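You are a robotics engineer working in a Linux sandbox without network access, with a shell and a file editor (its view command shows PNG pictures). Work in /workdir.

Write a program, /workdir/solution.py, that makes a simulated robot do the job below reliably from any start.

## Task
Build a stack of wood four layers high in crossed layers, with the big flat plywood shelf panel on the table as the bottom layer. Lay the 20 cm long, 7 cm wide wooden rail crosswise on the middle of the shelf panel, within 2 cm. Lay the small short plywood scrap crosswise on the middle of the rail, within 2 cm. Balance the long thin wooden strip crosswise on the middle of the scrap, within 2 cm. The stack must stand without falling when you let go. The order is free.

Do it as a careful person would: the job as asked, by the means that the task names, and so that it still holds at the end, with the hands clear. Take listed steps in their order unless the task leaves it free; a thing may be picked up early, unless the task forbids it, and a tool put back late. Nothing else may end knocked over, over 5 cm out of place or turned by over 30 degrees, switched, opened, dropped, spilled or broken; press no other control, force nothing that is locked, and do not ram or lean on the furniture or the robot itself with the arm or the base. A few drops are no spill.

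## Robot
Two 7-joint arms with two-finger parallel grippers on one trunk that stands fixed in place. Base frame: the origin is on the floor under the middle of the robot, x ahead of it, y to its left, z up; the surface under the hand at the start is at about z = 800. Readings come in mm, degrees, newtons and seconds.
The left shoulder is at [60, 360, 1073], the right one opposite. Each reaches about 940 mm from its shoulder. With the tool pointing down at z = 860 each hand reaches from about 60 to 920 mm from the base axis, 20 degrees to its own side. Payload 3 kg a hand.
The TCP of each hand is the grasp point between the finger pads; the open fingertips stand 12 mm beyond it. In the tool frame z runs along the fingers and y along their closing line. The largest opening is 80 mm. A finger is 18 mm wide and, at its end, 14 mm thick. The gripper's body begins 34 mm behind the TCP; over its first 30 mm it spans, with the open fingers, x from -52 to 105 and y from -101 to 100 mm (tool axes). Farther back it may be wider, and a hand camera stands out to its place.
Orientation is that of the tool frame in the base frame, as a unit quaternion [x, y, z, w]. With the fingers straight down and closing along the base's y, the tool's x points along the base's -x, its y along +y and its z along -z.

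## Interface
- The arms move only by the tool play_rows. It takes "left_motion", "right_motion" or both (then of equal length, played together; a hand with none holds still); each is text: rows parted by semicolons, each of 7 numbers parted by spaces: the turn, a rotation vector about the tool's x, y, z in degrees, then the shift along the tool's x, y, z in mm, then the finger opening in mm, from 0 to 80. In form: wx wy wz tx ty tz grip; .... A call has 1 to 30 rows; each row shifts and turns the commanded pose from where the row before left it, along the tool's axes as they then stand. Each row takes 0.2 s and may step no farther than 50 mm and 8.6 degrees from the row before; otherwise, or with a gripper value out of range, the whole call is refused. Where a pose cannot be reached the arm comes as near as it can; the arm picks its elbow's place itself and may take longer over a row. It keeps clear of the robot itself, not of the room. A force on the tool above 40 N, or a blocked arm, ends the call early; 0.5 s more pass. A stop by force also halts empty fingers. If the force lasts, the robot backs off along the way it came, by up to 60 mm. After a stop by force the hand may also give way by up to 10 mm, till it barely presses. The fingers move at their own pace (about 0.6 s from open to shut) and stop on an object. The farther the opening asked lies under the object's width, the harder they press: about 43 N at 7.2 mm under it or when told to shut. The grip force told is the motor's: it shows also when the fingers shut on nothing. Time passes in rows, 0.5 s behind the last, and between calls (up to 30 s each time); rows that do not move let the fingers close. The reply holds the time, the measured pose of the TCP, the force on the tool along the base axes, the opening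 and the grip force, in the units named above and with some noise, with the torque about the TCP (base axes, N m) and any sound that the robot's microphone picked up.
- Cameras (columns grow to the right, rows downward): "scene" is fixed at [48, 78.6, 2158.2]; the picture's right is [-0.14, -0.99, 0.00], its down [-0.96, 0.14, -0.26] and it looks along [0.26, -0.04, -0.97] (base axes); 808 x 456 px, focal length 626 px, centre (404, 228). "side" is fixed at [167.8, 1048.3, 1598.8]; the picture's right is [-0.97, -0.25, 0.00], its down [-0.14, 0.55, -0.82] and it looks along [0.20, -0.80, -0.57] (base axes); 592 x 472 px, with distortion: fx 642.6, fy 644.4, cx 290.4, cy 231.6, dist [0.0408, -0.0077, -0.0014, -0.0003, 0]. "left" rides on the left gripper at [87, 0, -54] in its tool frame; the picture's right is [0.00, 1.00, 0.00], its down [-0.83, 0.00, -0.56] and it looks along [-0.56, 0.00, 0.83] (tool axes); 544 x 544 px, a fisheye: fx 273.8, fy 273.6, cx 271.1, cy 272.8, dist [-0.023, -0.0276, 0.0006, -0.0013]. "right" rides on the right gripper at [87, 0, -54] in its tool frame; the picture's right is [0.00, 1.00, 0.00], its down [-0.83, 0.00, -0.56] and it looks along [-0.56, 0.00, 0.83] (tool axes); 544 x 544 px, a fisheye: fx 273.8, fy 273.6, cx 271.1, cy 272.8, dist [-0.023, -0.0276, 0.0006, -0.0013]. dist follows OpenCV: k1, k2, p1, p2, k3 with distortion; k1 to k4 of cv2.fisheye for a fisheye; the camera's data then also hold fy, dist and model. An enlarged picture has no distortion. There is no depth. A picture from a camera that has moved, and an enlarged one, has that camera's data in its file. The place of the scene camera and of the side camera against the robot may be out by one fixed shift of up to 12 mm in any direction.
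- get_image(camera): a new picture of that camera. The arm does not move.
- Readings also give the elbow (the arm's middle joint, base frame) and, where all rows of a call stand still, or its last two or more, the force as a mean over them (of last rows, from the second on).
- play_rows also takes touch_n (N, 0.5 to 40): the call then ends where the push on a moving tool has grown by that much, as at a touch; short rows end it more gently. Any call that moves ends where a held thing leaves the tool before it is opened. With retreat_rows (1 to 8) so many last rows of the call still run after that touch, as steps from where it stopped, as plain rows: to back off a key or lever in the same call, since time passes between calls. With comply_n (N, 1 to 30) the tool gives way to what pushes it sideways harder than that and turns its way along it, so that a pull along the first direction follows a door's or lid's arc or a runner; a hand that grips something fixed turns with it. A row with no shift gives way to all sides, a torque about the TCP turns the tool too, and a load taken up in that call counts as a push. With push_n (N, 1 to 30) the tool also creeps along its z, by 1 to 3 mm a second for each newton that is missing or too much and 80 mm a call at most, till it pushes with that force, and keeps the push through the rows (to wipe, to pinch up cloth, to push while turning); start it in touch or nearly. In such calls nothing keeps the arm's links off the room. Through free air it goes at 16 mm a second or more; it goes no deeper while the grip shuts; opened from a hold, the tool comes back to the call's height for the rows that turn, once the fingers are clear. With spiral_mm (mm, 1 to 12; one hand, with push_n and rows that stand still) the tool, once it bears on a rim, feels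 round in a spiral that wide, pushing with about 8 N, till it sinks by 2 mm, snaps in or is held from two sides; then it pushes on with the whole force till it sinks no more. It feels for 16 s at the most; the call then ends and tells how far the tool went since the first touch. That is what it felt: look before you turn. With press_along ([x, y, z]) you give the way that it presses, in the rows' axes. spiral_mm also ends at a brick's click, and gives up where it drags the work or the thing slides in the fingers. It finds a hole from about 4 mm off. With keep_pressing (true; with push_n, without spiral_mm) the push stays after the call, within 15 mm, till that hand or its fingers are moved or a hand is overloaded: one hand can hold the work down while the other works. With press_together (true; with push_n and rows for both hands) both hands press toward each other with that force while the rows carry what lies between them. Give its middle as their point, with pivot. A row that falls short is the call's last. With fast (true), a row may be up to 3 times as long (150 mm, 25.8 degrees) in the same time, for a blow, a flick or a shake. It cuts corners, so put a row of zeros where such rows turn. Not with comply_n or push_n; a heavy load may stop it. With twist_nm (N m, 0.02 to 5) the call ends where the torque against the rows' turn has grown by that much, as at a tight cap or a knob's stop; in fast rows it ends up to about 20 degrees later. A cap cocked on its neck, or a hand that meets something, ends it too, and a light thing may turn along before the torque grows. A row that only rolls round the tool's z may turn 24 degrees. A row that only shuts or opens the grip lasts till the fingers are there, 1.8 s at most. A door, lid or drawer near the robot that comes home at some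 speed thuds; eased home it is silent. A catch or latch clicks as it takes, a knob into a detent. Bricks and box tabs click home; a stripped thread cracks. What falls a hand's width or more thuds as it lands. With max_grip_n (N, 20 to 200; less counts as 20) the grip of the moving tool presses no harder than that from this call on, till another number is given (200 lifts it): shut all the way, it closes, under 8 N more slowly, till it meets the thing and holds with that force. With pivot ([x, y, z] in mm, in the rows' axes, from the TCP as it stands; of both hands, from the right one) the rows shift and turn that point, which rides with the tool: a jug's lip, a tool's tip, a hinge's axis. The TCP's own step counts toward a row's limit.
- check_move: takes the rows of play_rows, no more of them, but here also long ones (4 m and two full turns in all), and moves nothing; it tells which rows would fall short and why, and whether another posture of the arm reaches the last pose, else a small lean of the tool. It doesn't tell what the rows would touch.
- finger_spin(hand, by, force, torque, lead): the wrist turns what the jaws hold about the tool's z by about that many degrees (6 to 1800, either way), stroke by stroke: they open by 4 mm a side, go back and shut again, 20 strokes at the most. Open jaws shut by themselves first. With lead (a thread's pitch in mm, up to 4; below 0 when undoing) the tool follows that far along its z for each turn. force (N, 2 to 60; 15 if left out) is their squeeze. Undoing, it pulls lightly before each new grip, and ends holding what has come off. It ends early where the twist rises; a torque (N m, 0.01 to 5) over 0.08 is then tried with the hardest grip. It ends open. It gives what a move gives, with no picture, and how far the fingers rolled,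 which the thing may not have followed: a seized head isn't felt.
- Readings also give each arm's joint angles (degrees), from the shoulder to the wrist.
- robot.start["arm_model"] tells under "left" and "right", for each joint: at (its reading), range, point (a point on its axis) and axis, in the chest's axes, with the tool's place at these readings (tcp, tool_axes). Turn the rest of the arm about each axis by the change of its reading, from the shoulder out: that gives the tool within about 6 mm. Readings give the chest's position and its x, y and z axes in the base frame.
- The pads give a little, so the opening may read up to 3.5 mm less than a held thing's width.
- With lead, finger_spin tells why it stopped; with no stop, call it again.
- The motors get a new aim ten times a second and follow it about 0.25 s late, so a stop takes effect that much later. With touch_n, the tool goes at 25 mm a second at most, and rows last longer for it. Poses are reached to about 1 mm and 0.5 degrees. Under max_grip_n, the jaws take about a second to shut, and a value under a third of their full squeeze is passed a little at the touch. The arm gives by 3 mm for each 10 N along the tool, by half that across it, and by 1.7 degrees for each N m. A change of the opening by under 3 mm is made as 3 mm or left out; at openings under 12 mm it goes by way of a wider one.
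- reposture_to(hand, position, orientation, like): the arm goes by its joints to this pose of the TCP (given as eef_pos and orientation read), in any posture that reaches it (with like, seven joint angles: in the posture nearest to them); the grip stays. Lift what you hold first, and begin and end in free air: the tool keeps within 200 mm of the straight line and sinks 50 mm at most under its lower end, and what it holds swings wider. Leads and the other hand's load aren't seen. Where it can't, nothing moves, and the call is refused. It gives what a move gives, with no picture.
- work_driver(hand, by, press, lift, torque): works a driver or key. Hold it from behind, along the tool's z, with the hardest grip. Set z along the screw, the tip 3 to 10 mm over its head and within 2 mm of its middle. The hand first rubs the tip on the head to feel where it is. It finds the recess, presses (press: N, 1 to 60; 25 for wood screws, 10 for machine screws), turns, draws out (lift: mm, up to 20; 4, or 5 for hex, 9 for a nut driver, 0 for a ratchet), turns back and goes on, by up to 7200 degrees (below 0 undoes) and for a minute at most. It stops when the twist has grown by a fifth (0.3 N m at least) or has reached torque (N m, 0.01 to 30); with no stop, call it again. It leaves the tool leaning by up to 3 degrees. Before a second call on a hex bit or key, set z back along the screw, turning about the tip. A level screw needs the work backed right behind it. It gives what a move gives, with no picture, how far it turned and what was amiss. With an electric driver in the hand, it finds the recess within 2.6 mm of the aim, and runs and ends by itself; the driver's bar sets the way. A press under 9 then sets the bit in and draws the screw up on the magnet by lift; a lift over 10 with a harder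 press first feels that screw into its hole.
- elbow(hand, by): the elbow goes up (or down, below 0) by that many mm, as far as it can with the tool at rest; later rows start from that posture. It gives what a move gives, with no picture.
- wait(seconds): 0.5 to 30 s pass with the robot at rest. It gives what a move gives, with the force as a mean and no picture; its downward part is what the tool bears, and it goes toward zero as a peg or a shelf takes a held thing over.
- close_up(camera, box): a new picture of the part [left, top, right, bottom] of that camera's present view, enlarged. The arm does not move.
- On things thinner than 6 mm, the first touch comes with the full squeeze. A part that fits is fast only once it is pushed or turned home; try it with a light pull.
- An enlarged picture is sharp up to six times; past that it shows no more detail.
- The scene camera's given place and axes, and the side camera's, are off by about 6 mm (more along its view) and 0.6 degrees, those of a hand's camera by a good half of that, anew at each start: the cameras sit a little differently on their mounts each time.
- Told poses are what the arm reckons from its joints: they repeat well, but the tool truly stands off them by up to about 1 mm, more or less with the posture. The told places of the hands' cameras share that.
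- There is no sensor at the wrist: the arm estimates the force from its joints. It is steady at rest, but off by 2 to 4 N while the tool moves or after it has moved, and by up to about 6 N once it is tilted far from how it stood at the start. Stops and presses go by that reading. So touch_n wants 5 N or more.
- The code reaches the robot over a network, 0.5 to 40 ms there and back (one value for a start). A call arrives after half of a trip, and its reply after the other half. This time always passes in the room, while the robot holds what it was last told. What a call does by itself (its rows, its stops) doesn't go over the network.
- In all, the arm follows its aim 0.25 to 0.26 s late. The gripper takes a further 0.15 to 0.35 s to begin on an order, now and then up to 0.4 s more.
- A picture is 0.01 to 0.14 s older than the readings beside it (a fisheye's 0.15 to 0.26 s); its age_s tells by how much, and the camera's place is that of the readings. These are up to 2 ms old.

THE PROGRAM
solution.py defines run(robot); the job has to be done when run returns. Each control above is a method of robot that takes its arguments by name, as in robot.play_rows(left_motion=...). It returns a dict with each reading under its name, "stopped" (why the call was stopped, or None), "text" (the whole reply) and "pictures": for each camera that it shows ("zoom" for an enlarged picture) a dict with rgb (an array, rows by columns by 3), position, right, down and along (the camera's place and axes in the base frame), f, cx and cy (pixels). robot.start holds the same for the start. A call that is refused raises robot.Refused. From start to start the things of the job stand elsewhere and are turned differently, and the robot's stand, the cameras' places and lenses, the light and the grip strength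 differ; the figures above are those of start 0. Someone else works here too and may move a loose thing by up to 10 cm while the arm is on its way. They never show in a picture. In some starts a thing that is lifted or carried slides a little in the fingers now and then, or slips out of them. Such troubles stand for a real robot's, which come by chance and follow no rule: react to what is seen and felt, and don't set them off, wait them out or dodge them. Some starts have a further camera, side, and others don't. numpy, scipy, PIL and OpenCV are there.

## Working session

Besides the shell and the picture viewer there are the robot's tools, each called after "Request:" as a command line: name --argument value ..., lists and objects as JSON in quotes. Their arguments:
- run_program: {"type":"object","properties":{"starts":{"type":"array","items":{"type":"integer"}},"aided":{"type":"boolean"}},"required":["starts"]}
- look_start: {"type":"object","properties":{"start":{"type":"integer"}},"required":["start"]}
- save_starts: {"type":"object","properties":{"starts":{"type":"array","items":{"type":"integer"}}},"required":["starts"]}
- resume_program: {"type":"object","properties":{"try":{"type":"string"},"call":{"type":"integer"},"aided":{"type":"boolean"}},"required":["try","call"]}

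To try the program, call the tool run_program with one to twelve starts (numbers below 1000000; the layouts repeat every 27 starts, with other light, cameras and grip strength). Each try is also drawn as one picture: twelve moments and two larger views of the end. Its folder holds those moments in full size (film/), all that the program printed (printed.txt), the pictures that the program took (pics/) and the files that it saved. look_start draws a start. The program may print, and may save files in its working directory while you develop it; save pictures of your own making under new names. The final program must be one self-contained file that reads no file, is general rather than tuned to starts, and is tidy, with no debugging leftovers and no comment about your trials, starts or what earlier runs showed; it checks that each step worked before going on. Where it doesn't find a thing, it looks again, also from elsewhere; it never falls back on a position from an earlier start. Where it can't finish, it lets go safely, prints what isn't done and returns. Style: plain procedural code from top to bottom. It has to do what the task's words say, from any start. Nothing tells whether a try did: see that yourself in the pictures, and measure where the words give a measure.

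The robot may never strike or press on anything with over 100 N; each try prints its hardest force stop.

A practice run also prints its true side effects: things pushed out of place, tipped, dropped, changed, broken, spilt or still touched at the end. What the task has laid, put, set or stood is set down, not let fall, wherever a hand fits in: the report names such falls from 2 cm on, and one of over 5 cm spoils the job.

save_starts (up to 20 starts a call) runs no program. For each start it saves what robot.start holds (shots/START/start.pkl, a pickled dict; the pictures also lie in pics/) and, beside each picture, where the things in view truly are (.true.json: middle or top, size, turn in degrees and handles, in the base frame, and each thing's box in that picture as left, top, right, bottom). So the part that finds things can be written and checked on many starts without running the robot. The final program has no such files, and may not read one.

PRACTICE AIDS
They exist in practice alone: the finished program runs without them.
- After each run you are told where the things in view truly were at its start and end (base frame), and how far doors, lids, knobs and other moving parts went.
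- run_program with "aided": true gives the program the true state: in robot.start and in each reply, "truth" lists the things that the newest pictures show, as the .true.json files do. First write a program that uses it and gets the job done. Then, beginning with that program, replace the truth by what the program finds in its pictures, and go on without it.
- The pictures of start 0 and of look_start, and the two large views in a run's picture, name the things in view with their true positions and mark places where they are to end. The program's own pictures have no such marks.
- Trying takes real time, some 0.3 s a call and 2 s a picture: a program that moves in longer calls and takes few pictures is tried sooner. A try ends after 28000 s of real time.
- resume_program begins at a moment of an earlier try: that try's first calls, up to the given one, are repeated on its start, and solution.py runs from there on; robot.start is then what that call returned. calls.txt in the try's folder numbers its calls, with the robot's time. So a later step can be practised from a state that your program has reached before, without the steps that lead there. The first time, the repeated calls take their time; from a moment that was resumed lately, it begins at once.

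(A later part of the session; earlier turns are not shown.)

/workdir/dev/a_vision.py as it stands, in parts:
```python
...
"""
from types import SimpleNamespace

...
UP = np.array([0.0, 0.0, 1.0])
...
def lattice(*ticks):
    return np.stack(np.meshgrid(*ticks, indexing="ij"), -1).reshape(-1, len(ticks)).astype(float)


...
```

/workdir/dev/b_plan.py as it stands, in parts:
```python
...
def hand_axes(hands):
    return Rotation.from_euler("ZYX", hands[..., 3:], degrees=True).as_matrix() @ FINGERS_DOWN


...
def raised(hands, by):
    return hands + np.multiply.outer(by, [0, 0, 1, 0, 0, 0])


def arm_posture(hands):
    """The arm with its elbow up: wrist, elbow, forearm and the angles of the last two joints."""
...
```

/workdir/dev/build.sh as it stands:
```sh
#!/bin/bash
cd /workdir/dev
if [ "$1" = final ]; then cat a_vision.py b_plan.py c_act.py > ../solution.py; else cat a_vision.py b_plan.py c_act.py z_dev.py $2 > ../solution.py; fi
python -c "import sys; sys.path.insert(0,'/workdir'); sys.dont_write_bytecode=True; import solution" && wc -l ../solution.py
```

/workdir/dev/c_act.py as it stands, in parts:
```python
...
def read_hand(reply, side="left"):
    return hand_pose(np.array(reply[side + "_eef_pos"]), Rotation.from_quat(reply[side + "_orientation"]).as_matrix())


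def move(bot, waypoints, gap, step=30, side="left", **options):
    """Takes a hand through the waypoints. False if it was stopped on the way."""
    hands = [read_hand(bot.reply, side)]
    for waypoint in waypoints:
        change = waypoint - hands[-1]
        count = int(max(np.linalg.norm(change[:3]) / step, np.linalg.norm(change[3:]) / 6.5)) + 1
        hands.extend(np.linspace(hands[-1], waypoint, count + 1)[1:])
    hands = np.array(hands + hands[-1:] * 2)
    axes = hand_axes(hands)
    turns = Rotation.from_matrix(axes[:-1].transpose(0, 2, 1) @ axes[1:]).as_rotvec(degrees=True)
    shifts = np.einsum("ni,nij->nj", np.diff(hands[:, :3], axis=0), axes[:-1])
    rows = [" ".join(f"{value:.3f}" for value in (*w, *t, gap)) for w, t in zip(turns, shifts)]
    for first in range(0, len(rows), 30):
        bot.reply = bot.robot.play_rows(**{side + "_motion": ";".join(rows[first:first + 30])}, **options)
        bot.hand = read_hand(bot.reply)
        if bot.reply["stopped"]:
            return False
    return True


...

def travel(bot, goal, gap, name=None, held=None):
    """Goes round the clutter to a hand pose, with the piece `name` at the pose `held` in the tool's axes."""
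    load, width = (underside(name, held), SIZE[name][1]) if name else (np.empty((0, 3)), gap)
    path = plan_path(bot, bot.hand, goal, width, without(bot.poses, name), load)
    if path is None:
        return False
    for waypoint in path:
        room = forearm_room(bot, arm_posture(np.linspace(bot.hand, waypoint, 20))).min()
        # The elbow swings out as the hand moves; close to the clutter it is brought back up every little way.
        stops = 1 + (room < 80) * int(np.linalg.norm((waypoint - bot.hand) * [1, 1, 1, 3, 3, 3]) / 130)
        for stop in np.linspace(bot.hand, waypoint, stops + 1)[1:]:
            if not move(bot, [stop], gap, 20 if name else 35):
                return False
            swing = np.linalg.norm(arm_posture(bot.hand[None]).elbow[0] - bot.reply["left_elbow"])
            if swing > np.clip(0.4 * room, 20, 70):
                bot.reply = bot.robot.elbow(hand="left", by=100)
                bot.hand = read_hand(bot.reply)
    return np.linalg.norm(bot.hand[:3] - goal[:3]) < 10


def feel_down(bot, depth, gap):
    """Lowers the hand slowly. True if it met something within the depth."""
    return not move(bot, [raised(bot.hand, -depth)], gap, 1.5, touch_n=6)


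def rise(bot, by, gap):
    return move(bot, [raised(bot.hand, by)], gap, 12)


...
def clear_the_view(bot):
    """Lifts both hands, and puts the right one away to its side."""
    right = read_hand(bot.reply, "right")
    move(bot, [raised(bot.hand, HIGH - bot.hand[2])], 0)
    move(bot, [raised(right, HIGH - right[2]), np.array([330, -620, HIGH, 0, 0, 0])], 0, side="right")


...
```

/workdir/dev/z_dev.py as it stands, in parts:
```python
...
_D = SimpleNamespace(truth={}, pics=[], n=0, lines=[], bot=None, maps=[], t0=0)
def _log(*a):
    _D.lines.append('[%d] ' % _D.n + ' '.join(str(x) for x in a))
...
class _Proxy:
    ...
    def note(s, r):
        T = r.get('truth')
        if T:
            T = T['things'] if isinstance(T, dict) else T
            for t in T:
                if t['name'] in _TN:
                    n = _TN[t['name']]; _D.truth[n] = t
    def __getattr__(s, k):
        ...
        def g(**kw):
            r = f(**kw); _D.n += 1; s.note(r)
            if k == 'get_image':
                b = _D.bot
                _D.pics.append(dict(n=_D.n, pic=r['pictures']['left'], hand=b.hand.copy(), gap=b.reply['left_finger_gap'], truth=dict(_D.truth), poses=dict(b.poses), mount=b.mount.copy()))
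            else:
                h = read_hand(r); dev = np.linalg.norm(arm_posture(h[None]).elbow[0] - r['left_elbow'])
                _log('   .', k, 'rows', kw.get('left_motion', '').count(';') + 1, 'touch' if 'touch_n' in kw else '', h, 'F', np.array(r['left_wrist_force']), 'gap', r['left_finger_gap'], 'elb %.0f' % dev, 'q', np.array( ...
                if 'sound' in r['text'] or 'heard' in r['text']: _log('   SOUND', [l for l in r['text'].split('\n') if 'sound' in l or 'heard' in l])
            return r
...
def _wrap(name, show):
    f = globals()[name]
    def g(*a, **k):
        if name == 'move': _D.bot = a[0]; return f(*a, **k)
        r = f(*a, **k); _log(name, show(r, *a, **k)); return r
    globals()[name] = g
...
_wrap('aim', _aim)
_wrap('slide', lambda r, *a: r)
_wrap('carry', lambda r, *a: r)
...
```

```bash
cd /workdir/dev; python - <<'E'
s=open('c_act.py').read()
s=s.replace('''def move(bot, waypoints''','''def note(bot, reply):
    bot.reply, bot.hand = reply, read_hand(reply)


def move(bot, waypoints''',1)
s=s.replace('''        bot.reply = bot.robot.play_rows(**{side + "_motion": ";".join(rows[first:first + 30])}, **options)
        bot.hand = read_hand(bot.reply)
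''','''        note(bot, bot.robot.play_rows(**{side + "_motion": ";".join(rows[first:first + 30])}, **options))
''')
s=s.replace('''def travel(bot''','''def elbow_swing(bot):
    return np.linalg.norm(arm_posture(bot.hand[None]).elbow[0] - bot.reply["left_elbow"])


def lift_elbow(bot, room):
    """Brings a swung-out elbow back up: roughly, and then exactly if the forearm has little room."""
    if elbow_swing(bot) > np.clip(0.4 * room, 35, 70):
        note(bot, bot.robot.elbow(hand="left", by=100))
    joints = np.array(bot.reply["left_joint angles"])
    if room < 60 and elbow_swing(bot) > 10 and abs(joints[2]) < 25:
        # The posture nearest to one with the upper arm rolled the other way has it not rolled at all.
        like = joints + joints[2] * np.array([2, 0, -2, 0, 0, 0, 0])
        with suppress(bot.robot.Refused):
            note(bot, bot.robot.reposture_to(hand="left", position=bot.reply["left_eef_pos"],
                                             orientation=bot.reply["left_orientation"], like=like.tolist()))


def travel(bot''',1)
old=s[s.index('            swing = np.linalg.norm(arm_posture(bot.hand[None]).elbow[0] - bot.reply["left_elbow"])\n            if'):s.index('    return np.linalg.norm(bot.hand[:3] - goal[:3]) < 10')]
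s=s.replace(old,'            lift_elbow(bot, room)\n')
open('c_act.py','w').write(s)
a=open('a_vision.py').read()
a=a.replace('from types import SimpleNamespace','from contextlib import suppress\nfrom types import SimpleNamespace',1)
open('a_vision.py','w').write(a)
z=open('z_dev.py').read()
z=z.replace("                if 'sound' in r['text']","                if 'leant' in r['text']: _log('   LEANT', [l for l in r['text'].split('\\n') if 'leant' in l]); print('LEANT', _D.n)\n                if 'sound' in r['text']")
z=z.replace("_wrap('slide'","_wrap('lift_elbow', lambda r, b, room: 'room %.0f swing %.0f' % (room, elbow_swing(b)))\n_wrap('slide'")
open('z_dev.py','w').write(z)
E
sed -n 1,80p c_act.py; ./build.sh
```

```text
# ---------------------------------------------------------------- moving

def read_hand(reply, side="left"):
    return hand_pose(np.array(reply[side + "_eef_pos"]), Rotation.from_quat(reply[side + "_orientation"]).as_matrix())


def note(bot, reply):
    bot.reply, bot.hand = reply, read_hand(reply)


def move(bot, waypoints, gap, step=30, side="left", **options):
    """Takes a hand through the waypoints. False if it was stopped on the way."""
    hands = [read_hand(bot.reply, side)]
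    for waypoint in waypoints:
        change = waypoint - hands[-1]
        count = int(max(np.linalg.norm(change[:3]) / step, np.linalg.norm(change[3:]) / 6.5)) + 1
        hands.extend(np.linspace(hands[-1], waypoint, count + 1)[1:])
    hands = np.array(hands + hands[-1:] * 2)
    axes = hand_axes(hands)
    turns = Rotation.from_matrix(axes[:-1].transpose(0, 2, 1) @ axes[1:]).as_rotvec(degrees=True)
    shifts = np.einsum("ni,nij->nj", np.diff(hands[:, :3], axis=0), axes[:-1])
    rows = [" ".join(f"{value:.3f}" for value in (*w, *t, gap)) for w, t in zip(turns, shifts)]
    for first in range(0, len(rows), 30):
        note(bot, bot.robot.play_rows(**{side + "_motion": ";".join(rows[first:first + 30])}, **options))
        if bot.reply["stopped"]:
            return False
    return True


def grip(bot, gap):
    """Sets the fingers and gives the opening that they came to."""
    move(bot, [bot.hand] * 3, gap)
    return bot.reply["left_finger_gap"]


def elbow_swing(bot):
    return np.linalg.norm(arm_posture(bot.hand[None]).elbow[0] - bot.reply["left_elbow"])


def lift_elbow(bot, room):
    """Brings a swung-out elbow back up: roughly, and then exactly if the forearm has little room."""
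    if elbow_swing(bot) > np.clip(0.4 * room, 35, 70):
        note(bot, bot.robot.elbow(hand="left", by=100))
    joints = np.array(bot.reply["left_joint angles"])
    if room < 60 and elbow_swing(bot) > 10 and abs(joints[2]) < 25:
        # The posture nearest to one with the upper arm rolled the other way has it not rolled at all.
        like = joints + joints[2] * np.array([2, 0, -2, 0, 0, 0, 0])
        with suppress(bot.robot.Refused):
            note(bot, bot.robot.reposture_to(hand="left", position=bot.reply["left_eef_pos"],
                                             orientation=bot.reply["left_orientation"], like=like.tolist()))


def travel(bot, goal, gap, name=None, held=None):
    """Goes round the clutter to a hand pose, with the piece `name` at the pose `held` in the tool's axes."""
    load, width = (underside(name, held), SIZE[name][1]) if name else (np.empty((0, 3)), gap)
    path = plan_path(bot, bot.hand, goal, width, without(bot.poses, name), load)
    if path is None:
        return False
    for waypoint in path:
        room = forearm_room(bot, arm_posture(np.linspace(bot.hand, waypoint, 20))).min()
        # The elbow swings out as the hand moves; close to the clutter it is brought back up every little way.
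        stops = 1 + (room < 80) * int(np.linalg.norm((waypoint - bot.hand) * [1, 1, 1, 3, 3, 3]) / 130)
        for stop in np.linspace(bot.hand, waypoint, stops + 1)[1:]:
            if not move(bot, [stop], gap, 20 if name else 35):
                return False
            lift_elbow(bot, room)
    return np.linalg.norm(bot.hand[:3] - goal[:3]) < 10


def feel_down(bot, depth, gap):
    """Lowers the hand slowly. True if it met something within the depth."""
    return not move(bot, [raised(bot.hand, -depth)], gap, 1.5, touch_n=6)


def rise(bot, by, gap):
    return move(bot, [raised(bot.hand, by)], gap, 12)


1244 ../solution.py
```

Request:
run_program --starts '[156,183,165,166,167,179]' --aided true

```text
start 156: the program ran to its end; ended at 302 s after 169 calls; force stops 0; side effects: none; picture: runs/028_start156/film.png
truly, at the start (base frame, mm): fir rail middle [320.0, 160.0, 809.0], turned -180.0 degrees; plywood shelf panel middle [360.0, -170.0, 809.0], turned 90.0 degrees; plywood scrap middle [670.0, 311.0, 809.0], turned 180.0 degrees; fir trim strip middle [454.0, 349.0, 806.0], turned 180.0 degrees; brad nailer middle [556.0, 59.0, 966.0], turned 78.0 degrees; beige impact driver square bit middle [677.0, 42.0, 1008.0], turned to 0.0 degrees (shut 0.0, open 360.0); beige brad nailer trigger middle [550.0, 31.0, 960.0], slid to -0.0 (shut 0.0, open 7.0); impact driver middle [738.0, -61.0, 942.0], turned 120.0 degrees; beige impact driver trigger middle [735.0, -57.0, 949.0], slid to -0.0 (shut 0.0, open 7.0); beige brad nailer depth dial middle [597.0, 149.0, 1068.0], turned to 90.0 degrees (shut 0.0, open 180.0); beige brad nailer safety tip middle [582.0, 182.0, 1058.0], slid to -0.0 (shut 0.0, open 7.0); screw carton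 first flap middle [728.0, 147.0, 1030.0], turned to 55.0 degrees (shut 0.0, open 170.0); glue bottle middle [645.0, -56.0, 817.0], turned -12.0 degrees; battery pack middle [545.0, 9.0, 821.0], turned 78.0 degrees; pack two left latch middle [506.0, 17.0, 824.0], turned to -0.0 degrees (shut 0.0, open 8.0); screw carton lid middle [656.0, 217.0, 1035.0], turned to 147.1 degrees (shut 0.0, open 175.0)
truly, at the end (base frame, mm): fir rail middle [362.0, -168.0, 827.0], turned -180.0 degrees; plywood shelf panel middle [360.0, -170.0, 809.0], turned 90.0 degrees; plywood scrap middle [361.0, -169.0, 845.0], turned 90.0 degrees; fir trim strip middle [362.0, -168.0, 860.0], turned 179.0 degrees; beige brad nailer trigger middle [550.0, 31.0, 960.0], slid to -0.0 (shut 0.0, open 7.0); brad nailer middle [556.0, 59.0, 966.0], turned 78.0 degrees; pack two left latch middle [506.0, 17.0, 824.0], turned to -0.0 degrees (shut 0.0, open 8.0); battery pack middle [545.0, 9.0, 821.0], turned 78.0 degrees; beige brad nailer depth dial middle [597.0, 149.0, 1068.0], turned to 90.0 degrees (shut 0.0, open 180.0); beige impact driver square bit middle [677.0, 42.0, 1008.0], turned to 0.0 degrees (shut 0.0, open 360.0); beige brad nailer safety tip middle [582.0, 182.0, 1058.0], slid to -0.0 (shut 0.0, open 7.0); glue bottle middle [645.0, -56.0, 817.0], turned -12.0 degrees; tape measure middle [515.0, 165.0, 833.0], turned 160.0 degrees; beige impact driver direction switch middle [733.0, -61.0, 971.0], slid to 4.0 (shut -4.0, open 4.0); glue bottle cap middle [659.0, 10.0, 817.0], turned -12.0 degrees; beige impact driver trigger middle [735.0, -57.0, 949.0], slid to -0.0 (shut 0.0, open 7.0)
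truly, parts that move: beige impact driver square bit turns from 0 (shut) to 360 (open) degrees: 0 at the start, 0 to 0 on the way, 0 at the end; beige brad nailer trigger slides from 0 (shut) to 7 (open) mm: -0 at the start, -0 to -0 on the way, -0 at the end; beige impact driver trigger slides from 0 (shut) to 7 (open) mm: -0 at the start, -0 to -0 on the way, -0 at the end; beige brad nailer depth dial turns from 0 (shut) to 180 (open) degrees: 90 at the start, 90 to 90 on the way, 90 at the end; beige brad nailer safety tip slides from 0 (shut) to 7 (open) mm: -0 at the start, -0 to -0 on the way, -0 at the end; screw carton first flap turns from 0 (shut) to 170 (open) degrees: 55 at the start, 55 to 55 on the way, 55 at the end; pack two left latch turns from 0 (shut) to 8 (open) degrees: -0 at the start, -0 to -0 on the way, -0 at the end; screw carton lid turns from 0 (shut) to 175 (open) degrees: 147.1 at the start, 147.1 to 147.1 on the way, 147.1 at the end
The stack stands.
calls 169 surveys 2 real 344

start 183: the program ran to its end; ended at 212 s after 112 calls; force stops 0; side effects: none; picture: runs/028_start183/film.png
truly, at the start (base frame, mm): fir rail middle [320.0, 160.0, 809.0], turned -180.0 degrees; plywood shelf panel middle [360.0, -170.0, 809.0], turned 90.0 degrees; plywood scrap middle [670.0, 311.0, 809.0], turned -180.0 degrees; fir trim strip middle [454.0, 349.0, 806.0], turned -180.0 degrees; brad nailer middle [556.0, 60.0, 966.0], turned 78.0 degrees; beige brad nailer trigger middle [550.0, 32.0, 960.0], slid to -0.0 (shut 0.0, open 7.0); beige brad nailer depth dial middle [597.0, 149.0, 1068.0], turned to 90.0 degrees (shut 0.0, open 180.0); beige brad nailer safety tip middle [582.0, 182.0, 1058.0], slid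 to -0.0 (shut 0.0, open 7.0); beige impact driver square bit middle [677.0, 42.0, 1008.0], turned to 0.0 degrees (shut 0.0, open 360.0); pack two left latch middle [506.0, 17.0, 824.0], turned to -0.0 degrees (shut 0.0, open 8.0); battery pack middle [545.0, 9.0, 821.0], turned 78.0 degrees; pack two right latch middle [584.0, 1.0, 824.0], turned to -0.0 degrees (shut 0.0, open 8.0); screw carton lid middle [656.0, 217.0, 1035.0], turned to 147.1 degrees (shut 0.0, open 175.0); tape measure middle [515.0, 165.0, 833.0], turned 160.0 degrees; screw carton first flap middle [728.0, 148.0, 1030.0], turned to 55.0 degrees (shut 0.0, open 170.0); beige impact driver trigger middle [736.0, -56.0, 949.0], slid to -0.0 (shut 0.0, open 7.0)
truly, at the end (base frame, mm): fir rail middle [359.0, -168.0, 827.0], turned -180.0 degrees; plywood shelf panel middle [360.0, -170.0, 809.0], turned 90.0 degrees; plywood scrap middle [357.0, -167.0, 845.0], turned 90.0 degrees; fir trim strip middle [357.0, -165.0, 860.0], turned 179.0 degrees; beige brad nailer trigger middle [550.0, 32.0, 960.0], slid to -0.0 (shut 0.0, open 7.0); brad nailer middle [556.0, 60.0, 966.0], turned 78.0 degrees; pack two left latch middle [506.0, 17.0, 824.0], turned to -0.0 degrees (shut 0.0, open 8.0); battery pack middle [545.0, 9.0, 821.0], turned 78.0 degrees; pack two right latch middle [584.0, 1.0, 824.0], turned to -0.0 degrees (shut 0.0, open 8.0); beige brad nailer depth dial middle [597.0, 149.0, 1068.0], turned to 90.0 degrees (shut 0.0, open 180.0); beige impact driver square bit middle [677.0, 42.0, 1008.0], turned to 0.0 degrees (shut 0.0, open 360.0); beige brad nailer safety tip middle [582.0, 182.0, 1058.0], slid to -0.0 (shut 0.0, open 7.0); glue bottle middle [645.0, -55.0, 817.0],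 turned -12.0 degrees; tape measure middle [515.0, 165.0, 833.0], turned 160.0 degrees; beige impact driver direction switch middle [733.0, -61.0, 971.0], slid to 4.0 (shut -4.0, open 4.0); glue bottle cap middle [659.0, 11.0, 817.0], turned -12.0 degrees
truly, parts that move: beige brad nailer trigger slides from 0 (shut) to 7 (open) mm: -0 at the start, -0 to -0 on the way, -0 at the end; beige brad nailer depth dial turns from 0 (shut) to 180 (open) degrees: 90 at the start, 90 to 90 on the way, 90 at the end; beige brad nailer safety tip slides from 0 (shut) to 7 (open) mm: -0 at the start, -0 to -0 on the way, -0 at the end; beige impact driver square bit turns from 0 (shut) to 360 (open) degrees: 0 at the start, 0 to 0 on the way, 0 at the end; pack two left latch turns from 0 (shut) to 8 (open) degrees: -0 at the start, -0 to -0 on the way, -0 at the end; pack two right latch turns from 0 (shut) to 8 (open) degrees: -0 at the start, -0 to -0 on the way, -0 at the end; screw carton lid turns from 0 (shut) to 175 (open) degrees: 147.1 at the start, 147.1 to 147.1 on the way, 147.1 at the end; screw carton first flap turns from 0 (shut) to 170 (open) degrees: 55 at the start, 55 to 55 on the way, 55 at the end
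The stack stands.
calls 112 surveys 1 real 245

start 165: the program ran to its end; ended at 313 s after 166 calls; force stops 0; side effects: none; picture: runs/028_start165/film.png
truly, at the start (base frame, mm): fir rail middle [363.0, 159.0, 809.0], turned -180.0 degrees; plywood shelf panel middle [368.0, -147.0, 809.0], turned 97.0 degrees; plywood scrap middle [727.0, 340.0, 809.0], turned 180.0 degrees; fir trim strip middle [543.0, 243.0, 806.0], turned 180.0 degrees; brad nailer middle [606.0, 59.0, 966.0], turned 78.0 degrees; beige brad nailer trigger middle [600.0, 31.0, 960.0], slid to -0.0 (shut 0.0, open 7.0); beige brad nailer safety tip middle [632.0, 182.0, 1058.0], slid to -0.0 (shut 0.0, open 7.0); beige brad nailer depth dial middle [647.0, 149.0, 1068.0], turned to 90.0 degrees (shut 0.0, open 180.0); pack two left latch middle [556.0, 17.0, 824.0], turned to -0.0 degrees (shut 0.0, open 8.0); screw carton lid middle [706.0, 217.0, 1035.0], turned to 147.1 degrees (shut 0.0, open 175.0); battery pack middle [595.0, 9.0, 821.0], turned 78.0 degrees; tape measure middle [565.0, 165.0, 833.0], turned 160.0 degrees; beige impact driver square bit middle [727.0, 42.0, 1008.0], turned to 0.0 degrees (shut 0.0, open 360.0); pack two right latch middle [634.0, 1.0, 824.0], turned to -0.0 degrees (shut 0.0, open 8.0); screw carton second flap middle [799.0, 243.0, 1023.0], turned to 36.0 degrees (shut 0.0, open 170.0); beige impact driver direction switch middle [783.0, -61.0, 971.0], slid to 4.0 (shut -4.0, open 4.0)
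truly, at the end (base frame, mm): fir rail middle [367.0, -146.0, 827.0], turned -173.0 degrees; plywood shelf panel middle [368.0, -147.0, 809.0], turned 97.0 degrees; plywood scrap middle [367.0, -145.0, 845.0], turned 97.0 degrees; fir trim strip middle [368.0, -142.0, 860.0], turned -173.0 degrees; beige brad nailer trigger middle [600.0, 31.0, 960.0], slid to -0.0 (shut 0.0, open 7.0); brad nailer middle [606.0, 59.0, 966.0], turned 78.0 degrees; pack two left latch middle [556.0, 17.0, 824.0], turned to -0.0 degrees (shut 0.0, open 8.0); battery pack middle [595.0, 9.0, 821.0], turned 78.0 degrees; pack two right latch middle [634.0, 1.0, 824.0], turned to -0.0 degrees (shut 0.0, open 8.0); beige brad nailer depth dial middle [647.0, 149.0, 1068.0], turned to 90.0 degrees (shut 0.0, open 180.0); beige brad nailer safety tip middle [632.0, 182.0, 1058.0], slid to -0.0 (shut 0.0, open 7.0); tape measure middle [565.0, 165.0, 833.0], turned 160.0 degrees; beige impact driver square bit middle [727.0, 42.0, 1008.0], turned to 0.0 degrees (shut 0.0, open 360.0); glue bottle middle [695.0, -56.0, 817.0], turned -12.0 degrees; glue bottle cap middle [709.0, 10.0, 817.0], turned -12.0 degrees; beige impact driver trigger middle [785.0, -57.0, 949.0], slid to -0.0 (shut 0.0, open 7.0)
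truly, parts that move: beige brad nailer trigger slides from 0 (shut) to 7 (open) mm: -0 at the start, -0 to -0 on the way, -0 at the end; beige brad nailer safety tip slides from 0 (shut) to 7 (open) mm: -0 at the start, -0 to -0 on the way, -0 at the end; beige brad nailer depth dial turns from 0 (shut) to 180 (open) degrees: 90 at the start, 90 to 90 on the way, 90 at the end; pack two left latch turns from 0 (shut) to 8 (open) degrees: -0 at the start, -0 to -0 on the way, -0 at the end; screw carton lid turns from 0 (shut) to 175 (open) degrees: 147.1 at the start, 147.1 to 147.1 on the way, 147.1 at the end; beige impact driver square bit turns from 0 (shut) to 360 (open) degrees: 0 at the start, 0 to 0 on the way, 0 at the end; pack two right latch turns from 0 (shut) to 8 (open) degrees: -0 at the start, -0 to -0 on the way, -0 at the end; screw carton second flap turns from 0 (shut) to 170 (open) degrees: 36 at the start, 36 to 36 on the way, 36 at the end
The stack stands.
calls 166 surveys 2 real 347

start 166: the program ran to its end; ended at 256 s after 140 calls; force stops 1, the hardest at 40 N; side effects: none; picture: runs/028_start166/film.png
truly, at the start (base frame, mm): fir rail middle [426.0, 297.0, 809.0], turned -180.0 degrees; plywood shelf panel middle [372.0, -119.0, 809.0], turned 89.0 degrees; plywood scrap middle [716.0, 356.0, 809.0], turned -180.0 degrees; fir trim strip middle [457.0, 233.0, 806.0], turned -180.0 degrees; brad nailer middle [606.0, 60.0, 966.0], turned 78.0 degrees; beige brad nailer trigger middle [600.0, 32.0, 960.0], slid to -0.0 (shut 0.0, open 7.0); beige brad nailer depth dial middle [647.0, 149.0, 1068.0], turned to 90.0 degrees (shut 0.0, open 180.0); beige brad nailer safety tip middle [632.0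, 182.0, 1058.0], slid to -0.0 (shut 0.0, open 7.0); beige impact driver square bit middle [727.0, 42.0, 1008.0], turned to 0.0 degrees (shut 0.0, open 360.0); pack two left latch middle [556.0, 17.0, 824.0], turned to -0.0 degrees (shut 0.0, open 8.0); battery pack middle [595.0, 9.0, 821.0], turned 78.0 degrees; tape measure middle [565.0, 165.0, 833.0], turned 160.0 degrees; screw carton lid middle [706.0, 217.0, 1035.0], turned to 147.1 degrees (shut 0.0, open 175.0); screw carton first flap middle [778.0, 148.0, 1030.0], turned to 55.0 degrees (shut 0.0, open 170.0); impact driver middle [788.0, -61.0, 942.0], turned 121.0 degrees; glue bottle cap middle [709.0, 11.0, 817.0], turned -12.0 degrees
truly, at the end (base frame, mm): fir rail middle [371.0, -120.0, 827.0], turned 179.0 degrees; plywood shelf panel middle [372.0, -119.0, 809.0], turned 89.0 degrees; plywood scrap middle [372.0, -119.0, 845.0], turned 89.0 degrees; fir trim strip middle [372.0, -119.0, 860.0], turned 180.0 degrees; beige brad nailer trigger middle [600.0, 32.0, 960.0], slid to -0.0 (shut 0.0, open 7.0); brad nailer middle [606.0, 60.0, 966.0], turned 78.0 degrees; pack two left latch middle [556.0, 17.0, 824.0], turned to -0.0 degrees (shut 0.0, open 8.0); battery pack middle [595.0, 9.0, 821.0], turned 78.0 degrees; beige brad nailer depth dial middle [647.0, 149.0, 1068.0], turned to 90.0 degrees (shut 0.0, open 180.0); beige brad nailer safety tip middle [632.0, 182.0, 1058.0], slid to -0.0 (shut 0.0, open 7.0); tape measure middle [565.0, 165.0, 833.0], turned 160.0 degrees; beige impact driver square bit middle [727.0, 42.0, 1008.0], turned to 0.0 degrees (shut 0.0, open 360.0); glue bottle middle [695.0, -55.0, 817.0], turned -12.0 degrees; glue bottle cap middle [709.0, 11.0, 817.0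], turned -12.0 degrees; beige impact driver trigger middle [786.0, -56.0, 949.0], slid to -0.0 (shut 0.0, open 7.0); screw carton lid middle [706.0, 217.0, 1035.0], turned to 147.1 degrees (shut 0.0, open 175.0)
truly, parts that move: beige brad nailer trigger slides from 0 (shut) to 7 (open) mm: -0 at the start, -0 to -0 on the way, -0 at the end; beige brad nailer depth dial turns from 0 (shut) to 180 (open) degrees: 90 at the start, 90 to 90 on the way, 90 at the end; beige brad nailer safety tip slides from 0 (shut) to 7 (open) mm: -0 at the start, -0 to -0 on the way, -0 at the end; beige impact driver square bit turns from 0 (shut) to 360 (open) degrees: 0 at the start, 0 to 0 on the way, 0 at the end; pack two left latch turns from 0 (shut) to 8 (open) degrees: -0 at the start, -0 to -0 on the way, -0 at the end; screw carton lid turns from 0 (shut) to 175 (open) degrees: 147.1 at the start, 147.1 to 147.1 on the way, 147.1 at the end; screw carton first flap turns from 0 (shut) to 170 (open) degrees: 55 at the start, 55 to 55 on the way, 55 at the end; screw carton second flap turns from 0 (shut) to 170 (open) degrees: 36 at the start, 36 to 36 on the way, 36 at the end
The stack stands.
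calls 140 surveys 2 real 288

start 167: the program ran to its end; ended at 274 s after 148 calls; force stops 0; side effects: none; picture: runs/028_start167/film.png
truly, at the start (base frame, mm): fir rail middle [327.0, 213.0, 809.0], turned -180.0 degrees; plywood shelf panel middle [315.0, -116.0, 809.0], turned 89.0 degrees; plywood scrap middle [605.0, 265.0, 809.0], turned -180.0 degrees; fir trim strip middle [329.0, 368.0, 806.0], turned -180.0 degrees; brad nailer middle [556.0, 60.0, 966.0], turned 78.0 degrees; beige brad nailer trigger middle [550.0, 32.0, 960.0], slid to -0.0 (shut 0.0, open 7.0); beige brad nailer depth dial middle [597.0, 149.0, 1068.0], turned to 90.0 degrees (shut 0.0, open 180.0); beige brad nailer safety tip middle [582.0, 182.0, 1058.0], slid to -0.0 (shut 0.0, open 7.0); beige impact driver square bit middle [677.0, 42.0, 1008.0], turned to 0.0 degrees (shut 0.0, open 360.0); pack two left latch middle [506.0, 17.0, 824.0], turned to -0.0 degrees (shut 0.0, open 8.0); screw carton lid middle [656.0, 217.0, 1035.0], turned to 147.1 degrees (shut 0.0, open 175.0); battery pack middle [545.0, 9.0, 821.0], turned 78.0 degrees; screw carton first flap middle [728.0, 148.0, 1030.0], turned to 55.0 degrees (shut 0.0, open 170.0); tape measure middle [515.0, 165.0, 833.0], turned 160.0 degrees; beige impact driver trigger middle [736.0, -56.0, 949.0], slid to -0.0 (shut 0.0, open 7.0); impact driver middle [738.0, -61.0, 942.0], turned 121.0 degrees
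truly, at the end (base frame, mm): fir rail middle [317.0, -115.0, 827.0], turned 179.0 degrees; plywood shelf panel middle [315.0, -116.0, 809.0], turned 89.0 degrees; plywood scrap middle [317.0, -115.0, 845.0], turned 89.0 degrees; fir trim strip middle [319.0, -114.0, 860.0], turned 179.0 degrees; brad nailer middle [556.0, 60.0, 966.0], turned 78.0 degrees; pack two left latch middle [506.0, 17.0, 824.0], turned to -0.0 degrees (shut 0.0, open 8.0); battery pack middle [545.0, 9.0, 821.0], turned 78.0 degrees; beige brad nailer depth dial middle [597.0, 149.0, 1068.0], turned to 90.0 degrees (shut 0.0, open 180.0); beige brad nailer safety tip middle [582.0, 182.0, 1058.0], slid to -0.0 (shut 0.0, open 7.0); tape measure middle [515.0, 165.0, 833.0], turned 160.0 degrees; beige impact driver square bit middle [677.0, 42.0, 1008.0], turned to 0.0 degrees (shut 0.0, open 360.0); glue bottle middle [645.0, -55.0, 817.0], turned -12.0 degrees; glue bottle cap middle [659.0, 11.0, 817.0], turned -12.0 degrees; beige impact driver trigger middle [736.0, -56.0, 949.0], slid to -0.0 (shut 0.0, open 7.0); screw carton lid middle [656.0, 217.0, 1035.0], turned to 147.1 degrees (shut 0.0, open 175.0); impact driver middle [738.0, -61.0, 942.0], turned 121.0 degrees
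truly, parts that move: beige brad nailer trigger slides from 0 (shut) to 7 (open) mm: -0 at the start, -0 to -0 on the way, -0 at the end; beige brad nailer depth dial turns from 0 (shut) to 180 (open) degrees: 90 at the start, 90 to 90 on the way, 90 at the end; beige brad nailer safety tip slides from 0 (shut) to 7 (open) mm: -0 at the start, -0 to -0 on the way, -0 at the end; beige impact driver square bit turns from 0 (shut) to 360 (open) degrees: 0 at the start, 0 to 0 on the way, 0 at the end; pack two left latch turns from 0 (shut) to 8 (open) degrees: -0 at the start, -0 to -0 on the way, -0 at the end; screw carton lid turns from 0 (shut) to 175 (open) degrees: 147.1 at the start, 147.1 to 147.1 on the way, 147.1 at the end; screw carton first flap turns from 0 (shut) to 170 (open) degrees: 55 at the start, 55 to 55 on the way, 55 at the end; beige impact driver trigger slides from 0 (shut) to 7 (open) mm: -0 at the start, -0 to -0 on the way, -0 at the end
The stack stands.
calls 148 surveys 2 real 308

start 179: the program ran to its end; ended at 196 s after 96 calls; force stops 0; side effects: none; picture: runs/028_start179/film.png
truly, at the start (base frame, mm): fir rail middle [311.0, 138.0, 809.0], turned -180.0 degrees; plywood shelf panel middle [360.0, -170.0, 809.0], turned 90.0 degrees; plywood scrap middle [571.0, 265.0, 809.0], turned 180.0 degrees; fir trim strip middle [416.0, 356.0, 806.0], turned 180.0 degrees; brad nailer middle [556.0, 59.0, 966.0], turned 78.0 degrees; beige brad nailer trigger middle [550.0, 31.0, 960.0], slid to -0.0 (shut 0.0, open 7.0); pack two left latch middle [506.0, 17.0, 824.0], turned to -0.0 degrees (shut 0.0, open 8.0); battery pack middle [545.0, 9.0, 821.0], turned 78.0 degrees; beige brad nailer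 depth dial middle [597.0, 149.0, 1068.0], turned to 90.0 degrees (shut 0.0, open 180.0); screw carton lid middle [656.0, 217.0, 1035.0], turned to 147.1 degrees (shut 0.0, open 175.0); beige brad nailer safety tip middle [582.0, 182.0, 1058.0], slid to -0.0 (shut 0.0, open 7.0); pack two right latch middle [584.0, 1.0, 824.0], turned to -0.0 degrees (shut 0.0, open 8.0); beige impact driver square bit middle [677.0, 42.0, 1008.0], turned to 0.0 degrees (shut 0.0, open 360.0); tape measure middle [515.0, 165.0, 833.0], turned 160.0 degrees; screw carton second flap middle [749.0, 243.0, 1023.0], turned to 36.0 degrees (shut 0.0, open 170.0); glue bottle middle [645.0, -56.0, 817.0], turned -12.0 degrees
truly, at the end (base frame, mm): fir rail middle [359.0, -169.0, 827.0], turned -180.0 degrees; plywood shelf panel middle [360.0, -170.0, 809.0], turned 90.0 degrees; plywood scrap middle [359.0, -170.0, 845.0], turned 90.0 degrees; fir trim strip middle [358.0, -170.0, 860.0], turned 180.0 degrees; beige brad nailer trigger middle [550.0, 31.0, 960.0], slid to -0.0 (shut 0.0, open 7.0); brad nailer middle [556.0, 59.0, 966.0], turned 78.0 degrees; pack two left latch middle [506.0, 17.0, 824.0], turned to -0.0 degrees (shut 0.0, open 8.0); battery pack middle [545.0, 9.0, 821.0], turned 78.0 degrees; pack two right latch middle [584.0, 1.0, 824.0], turned to -0.0 degrees (shut 0.0, open 8.0); beige brad nailer depth dial middle [597.0, 149.0, 1068.0], turned to 90.0 degrees (shut 0.0, open 180.0); beige impact driver square bit middle [677.0, 42.0, 1008.0], turned to 0.0 degrees (shut 0.0, open 360.0); glue bottle middle [645.0, -56.0, 817.0], turned -12.0 degrees; beige brad nailer safety tip middle [582.0, 182.0, 1058.0], slid to -0.0 (shut 0.0, open 7.0); tape measure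 middle [515.0, 165.0, 833.0], turned 160.0 degrees; beige impact driver direction switch middle [733.0, -61.0, 971.0], slid to 4.0 (shut -4.0, open 4.0); glue bottle cap middle [659.0, 10.0, 817.0], turned -12.0 degrees
truly, parts that move: beige brad nailer trigger slides from 0 (shut) to 7 (open) mm: -0 at the start, -0 to -0 on the way, -0 at the end; pack two left latch turns from 0 (shut) to 8 (open) degrees: -0 at the start, -0 to -0 on the way, -0 at the end; beige brad nailer depth dial turns from 0 (shut) to 180 (open) degrees: 90 at the start, 90 to 90 on the way, 90 at the end; screw carton lid turns from 0 (shut) to 175 (open) degrees: 147.1 at the start, 147.1 to 147.1 on the way, 147.1 at the end; beige brad nailer safety tip slides from 0 (shut) to 7 (open) mm: -0 at the start, -0 to -0 on the way, -0 at the end; pack two right latch turns from 0 (shut) to 8 (open) degrees: -0 at the start, -0 to -0 on the way, -0 at the end; beige impact driver square bit turns from 0 (shut) to 360 (open) degrees: 0 at the start, 0 to 0 on the way, 0 at the end; screw carton second flap turns from 0 (shut) to 170 (open) degrees: 36 at the start, 36 to 36 on the way, 36 at the end
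The stack stands.
calls 96 surveys 1 real 241
```

```bash
cd /workdir/dev; for d in ../runs/028_*; do echo "== $d"; sed -e 's/  */ /g' -e 's/\[ /[/g' $d/log.txt | grep -E -B3 -A1 'passed its limit|LEANT|slide False|carry False|inspect False|NO PATH|NONE|FAILED' | grep -v lift_elbow | cut -c1-270; done; echo; grep -h -A1 reposture ../runs/028_*/log.txt | sed -e 's/  */ /g' -e 's/\[ /[/g' | cut -c1-170 | grep -v '^--' | paste - - | awk '{print}' | cut -c1-220 | head -50
```

```text
== ../runs/028_start156
[33] . play_rows rows 6 [336.4 225.2 985.4 0.2 0.3 -0.1] F [0.2 1. -0.4] gap 0.0 elb 20 q [21 -38 6 167 5 51 22] 
[34] confirm rail 0.46 [322.2 156.2 809.5] err(-34.8 34.2 0.5 0.7)
[34] inspect False
[35] . play_rows rows 10 [440.1 325.7 1216.7 -0.1 0.1 -0.2] F [0.2 0.4 -0.8] gap 0.0 elb 20 q [12 -32 -6 128 -3 84 8] 
== ../runs/028_start165
[122] . play_rows rows 6 [528.7 386.8 981.8 0.1 0. -0.1] F [-2.2 -2. -1.2] gap 0.0 elb 12 q [16 -7 -20 140 -3 46 -1] 
[123] confirm strip 0.43 [541.9 321.2 806. ] err(2.9 -0.8 0.0 16.0)
[123] inspect False
[123] slide False
[124] . play_rows rows 10 [460.6 274.6 1215.9 0.2 -0.1 0.1] F [-0.7 -0.7 -0.9] gap 0.0 elb 28 q [24 -28 -9 125 -4 82 16] 
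== ../runs/028_start166
[31] . play_rows rows 10 touch [425.1 293.1 840.3 -90.1 12. -0.3] F [1. -1.1 -0.6] gap 0.0 elb 14 q [-36 3 46 158 -32 26 -50] 
[32] . play_rows rows 12 touch [425.3 293.2 833.3 -90.1 12. -0.3] F [1.5 -0.9 -0.2] gap 0.0 elb 23 q [-36 5 45 157 -37 26 -47] STOP stopped in row 7 (left hand): the force on the tool changed by as much as was asked; the commanded pose now lies on the row's line, as far
[33] . play_rows rows 7 [436.6 303.5 833.2 -90.1 11.9 -0.1] F [-0.2 -1.3 -0.4] gap 0.0 elb 29 q [-36 6 44 156 -38 27 -47] STOP stopped in row 7 (left hand): the force on the tool passed its limit at 40 N (the readings are from after the stop); the commanded pose is now 
[34] . play_rows rows 6 [436.2 303.1 877.1 -90.1 11.9 -0.1] F [0.5 -0.8 -0.7] gap 0.0 elb 26 q [-34 -6 46 158 -14 30 -66] 
[34] slide False
[35] . play_rows rows 16 [440.3 326.6 1216.1 -0. -0.2 0. ] F [-0.2 -0.5 -1.6] gap 0.0 elb 145 q [-41 -40 33 128 20 88 -16] 
== ../runs/028_start167
[62] . play_rows rows 4 [561.9 329.5 985.3 0.3 -0.2 0.3] F [-1.1 -1.8 0.1] gap 0.0 elb 0 q [2 -1 2 134 0 47 4] 
[63] confirm scrap 0.02 [605.3 264.6 809. ] err(-53.7 -72.4 0.0 2.0)
[63] inspect False
[64] . play_rows rows 10 [461.9 276.8 1216.2 -0.2 0.1 -0.1] F [0.1 -1.3 -0.4] gap 0.0 elb 15 q [5 -27 5 124 2 82 9] 
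== ../runs/028_start179
== ../runs/028_start183

[113] . reposture_to rows 1 [587.4 302.5 895.8 -64.1 -7.2 8.4] F [0.3 1.7 -1.3] gap 0.0 elb 4 q [3 10 3 139 3 20 -60] 	[113] lift_elbow room 29 swing 4
[115] . reposture_to rows 1 [648.1 312.6 879.4 -75.1 -10.1 12.1] F [-0.2 0.6 1. ] gap 0.0 elb 1 q [5 20 0 129 16 17 -84] 	[115] lift_elbow room 29 swing 1
[127] . reposture_to rows 1 [621. 340.5 868.5 -37.9 -7.3 6.3] F [0.8 -0.1 -0.5] gap 52.2 elb 2 q [1 18 1 132 -3 21 -33] 	[127] lift_elbow room 50 swing 2
[135] . reposture_to rows 1 [559.9 322. 849.6 23.2 -5.1 -0. ] F [-0.8 0.8 -1. ] gap 39.4 elb 7 q [0 14 4 140 -9 22 35] 	[135] lift_elbow room 52 swing 7
[69] . reposture_to rows 1 [704.7 341.4 875.9 -30. -10.2 0.2] F [-2.5 0. -1.4] gap 0.0 elb 2 q [0 28 1 113 8 30 -36] 	[69] lift_elbow room 38 swing 2
[74] . reposture_to rows 1 [717.9 347.2 878.5 -71.8 -8.7 11.2] F [-2.8 -0.5 -1.6] gap 0.0 elb 1 q [1 28 0 113 10 25 -79] 	[74] lift_elbow room 39 swing 1
[84] . reposture_to rows 1 [676.6 338.1 869. -37.7 -10. 6. ] F [-2.1 -0.7 -0.8] gap 52.2 elb 3 q [0 24 2 122 1 22 -36] 	[84] lift_elbow room 53 swing 3
[86] . reposture_to rows 1 [672.1 339. 861.7 -0.2 -9.9 -0.2] F [-1.5 -0.5 -0.8] gap 52.2 elb 2 q [1 25 1 121 -1 24 3] 	[86] lift_elbow room 53 swing 2
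[51] . reposture_to rows 1 [659.9 212. 1215. 12.4 0.2 -0.3] F [0. -0.3 -1.1] gap 0.0 elb 16 q [32 12 -21 83 4 86 24] 	[51] lift_elbow room 60 swing 16
[53] . reposture_to rows 1 [732.2 313.3 1216.9 10.3 -0.1 0.1] F [1. -0.2 -0.7] gap 0.0 elb 22 q [-10 25 20 64 -9 92 18] 	[53] lift_elbow room 60 swing 22
[107] . reposture_to rows 1 [616.9 324.7 853.5 -31.8 -9.9 -0.3] F [0.2 0.5 0.4] gap 39.3 elb 4 q [5 20 -1 131 15 21 -41] 	[107] lift_elbow room 56 swing 4
[52] . reposture_to rows 1 [605. 263. 861.1 -0. -9.9 0.3] F [-0.6 -1.3 -1.6] gap 52.5 elb 2 q [9 18 1 133 -7 19 16] 	[52] lift_elbow room 45 swing 2
[99] . reposture_to rows 1 [578.9 327. 849.5 -35.7 -9.8 0. ] F [-0.9 -0.2 -1.3] gap 39.3 elb 4 q [6 16 -1 138 18 18 -48] 	[99] lift_elbow room 52 swing 4
[58] . reposture_to rows 1 [570.6 299.8 859.7 0.1 0.3 0.1] F [-0.4 0.6 -0.9] gap 51.7 elb 7 q [2 15 4 135 -2 31 9] 	[58] lift_elbow room 55 swing 7
[74] . reposture_to rows 1 [600.5 336.1 861.2 0. -5.2 -0.1] F [-0.3 0.7 -0.1] gap 52.4 elb 7 q [-2 17 4 133 -3 25 5] 	[74] lift_elbow room 59 swing 7
[79] . reposture_to rows 1 [540.1 304.5 856.7 -19.3 -4.9 0.1] F [1.1 -1. 0.4] gap 39.4 elb 1 q [8 11 -1 144 3 20 -16] 	[79] lift_elbow room 59 swing 1
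```

```bash
cd /workdir/dev; cat > probe.py <<'E'


def rail_truth(r):
    T = r["truth"]; T = T["things"] if isinstance(T, dict) else T
    for t in T:
        if t["name"] == "fir rail":
            return np.array(t["centre"], float), (t["yaw"] + 90) % 180 - 90


def run(robot):
    bot = SimpleNamespace(robot=robot, reply=robot.start, hand=read_hand(robot.start))
    home, yaw = rail_truth(robot.start)
    clear_the_view(bot)
    move(bot, [np.array([home[0], home[1], 1100, -90, 12, 0.]), np.array([home[0], home[1], 880, -90, 12, 0.])], 0)
    c = home
    stops = {"edge": [], "corner": [], "open": []}; count = dict.fromkeys(stops, 0)
    for block in range(12):
        tag, gap, roll = (("edge", 0, 0), ("corner", 0, 4), ("open", 14, 0))[block % 3]
        move(bot, [raised(bot.hand, 880 - bot.hand[2])], gap, 12)
        t = rail_truth(robot.get_image(camera="left"))
        if t: c, yaw = t
        if block == 0: home = c.copy()
        for k in range(14):
            h = np.array([0, 0, 0, -90 + yaw, 12, roll], float)
            a = hand_axes(h); tips = lattice([-9, 9], [-14 - gap / 2, 14 + gap / 2], [12]) @ a.T
            h[:3] = np.array([c[0], c[1], 819]) - 12 * a[:, 2] * [1, 1, 0] - tips[:, 2].min() * UP
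            move(bot, [raised(bot.hand, 6), raised(h, 4)], gap, 8)
            feel_down(bot, 10, gap)
            pressed = raised(bot.hand, -2); p0 = bot.hand[:3].copy()
            way = np.array([(home[0] - c[0]) / 3, 16 if c[1] < home[1] + 8 else -16, 0, 0, 0, 0])
            if not move(bot, [pressed, pressed + way], gap, 5):
                stops[tag].append(bot.reply["left_finger_gap"])
            count[tag] += 1
            c = c + (bot.hand[:3] - p0) * [1, 1, 0]
    rise(bot, 40, 14)
    print(count, stops)
E
cat a_vision.py b_plan.py c_act.py probe.py > ../solution.py
```

```text
(no output)
```

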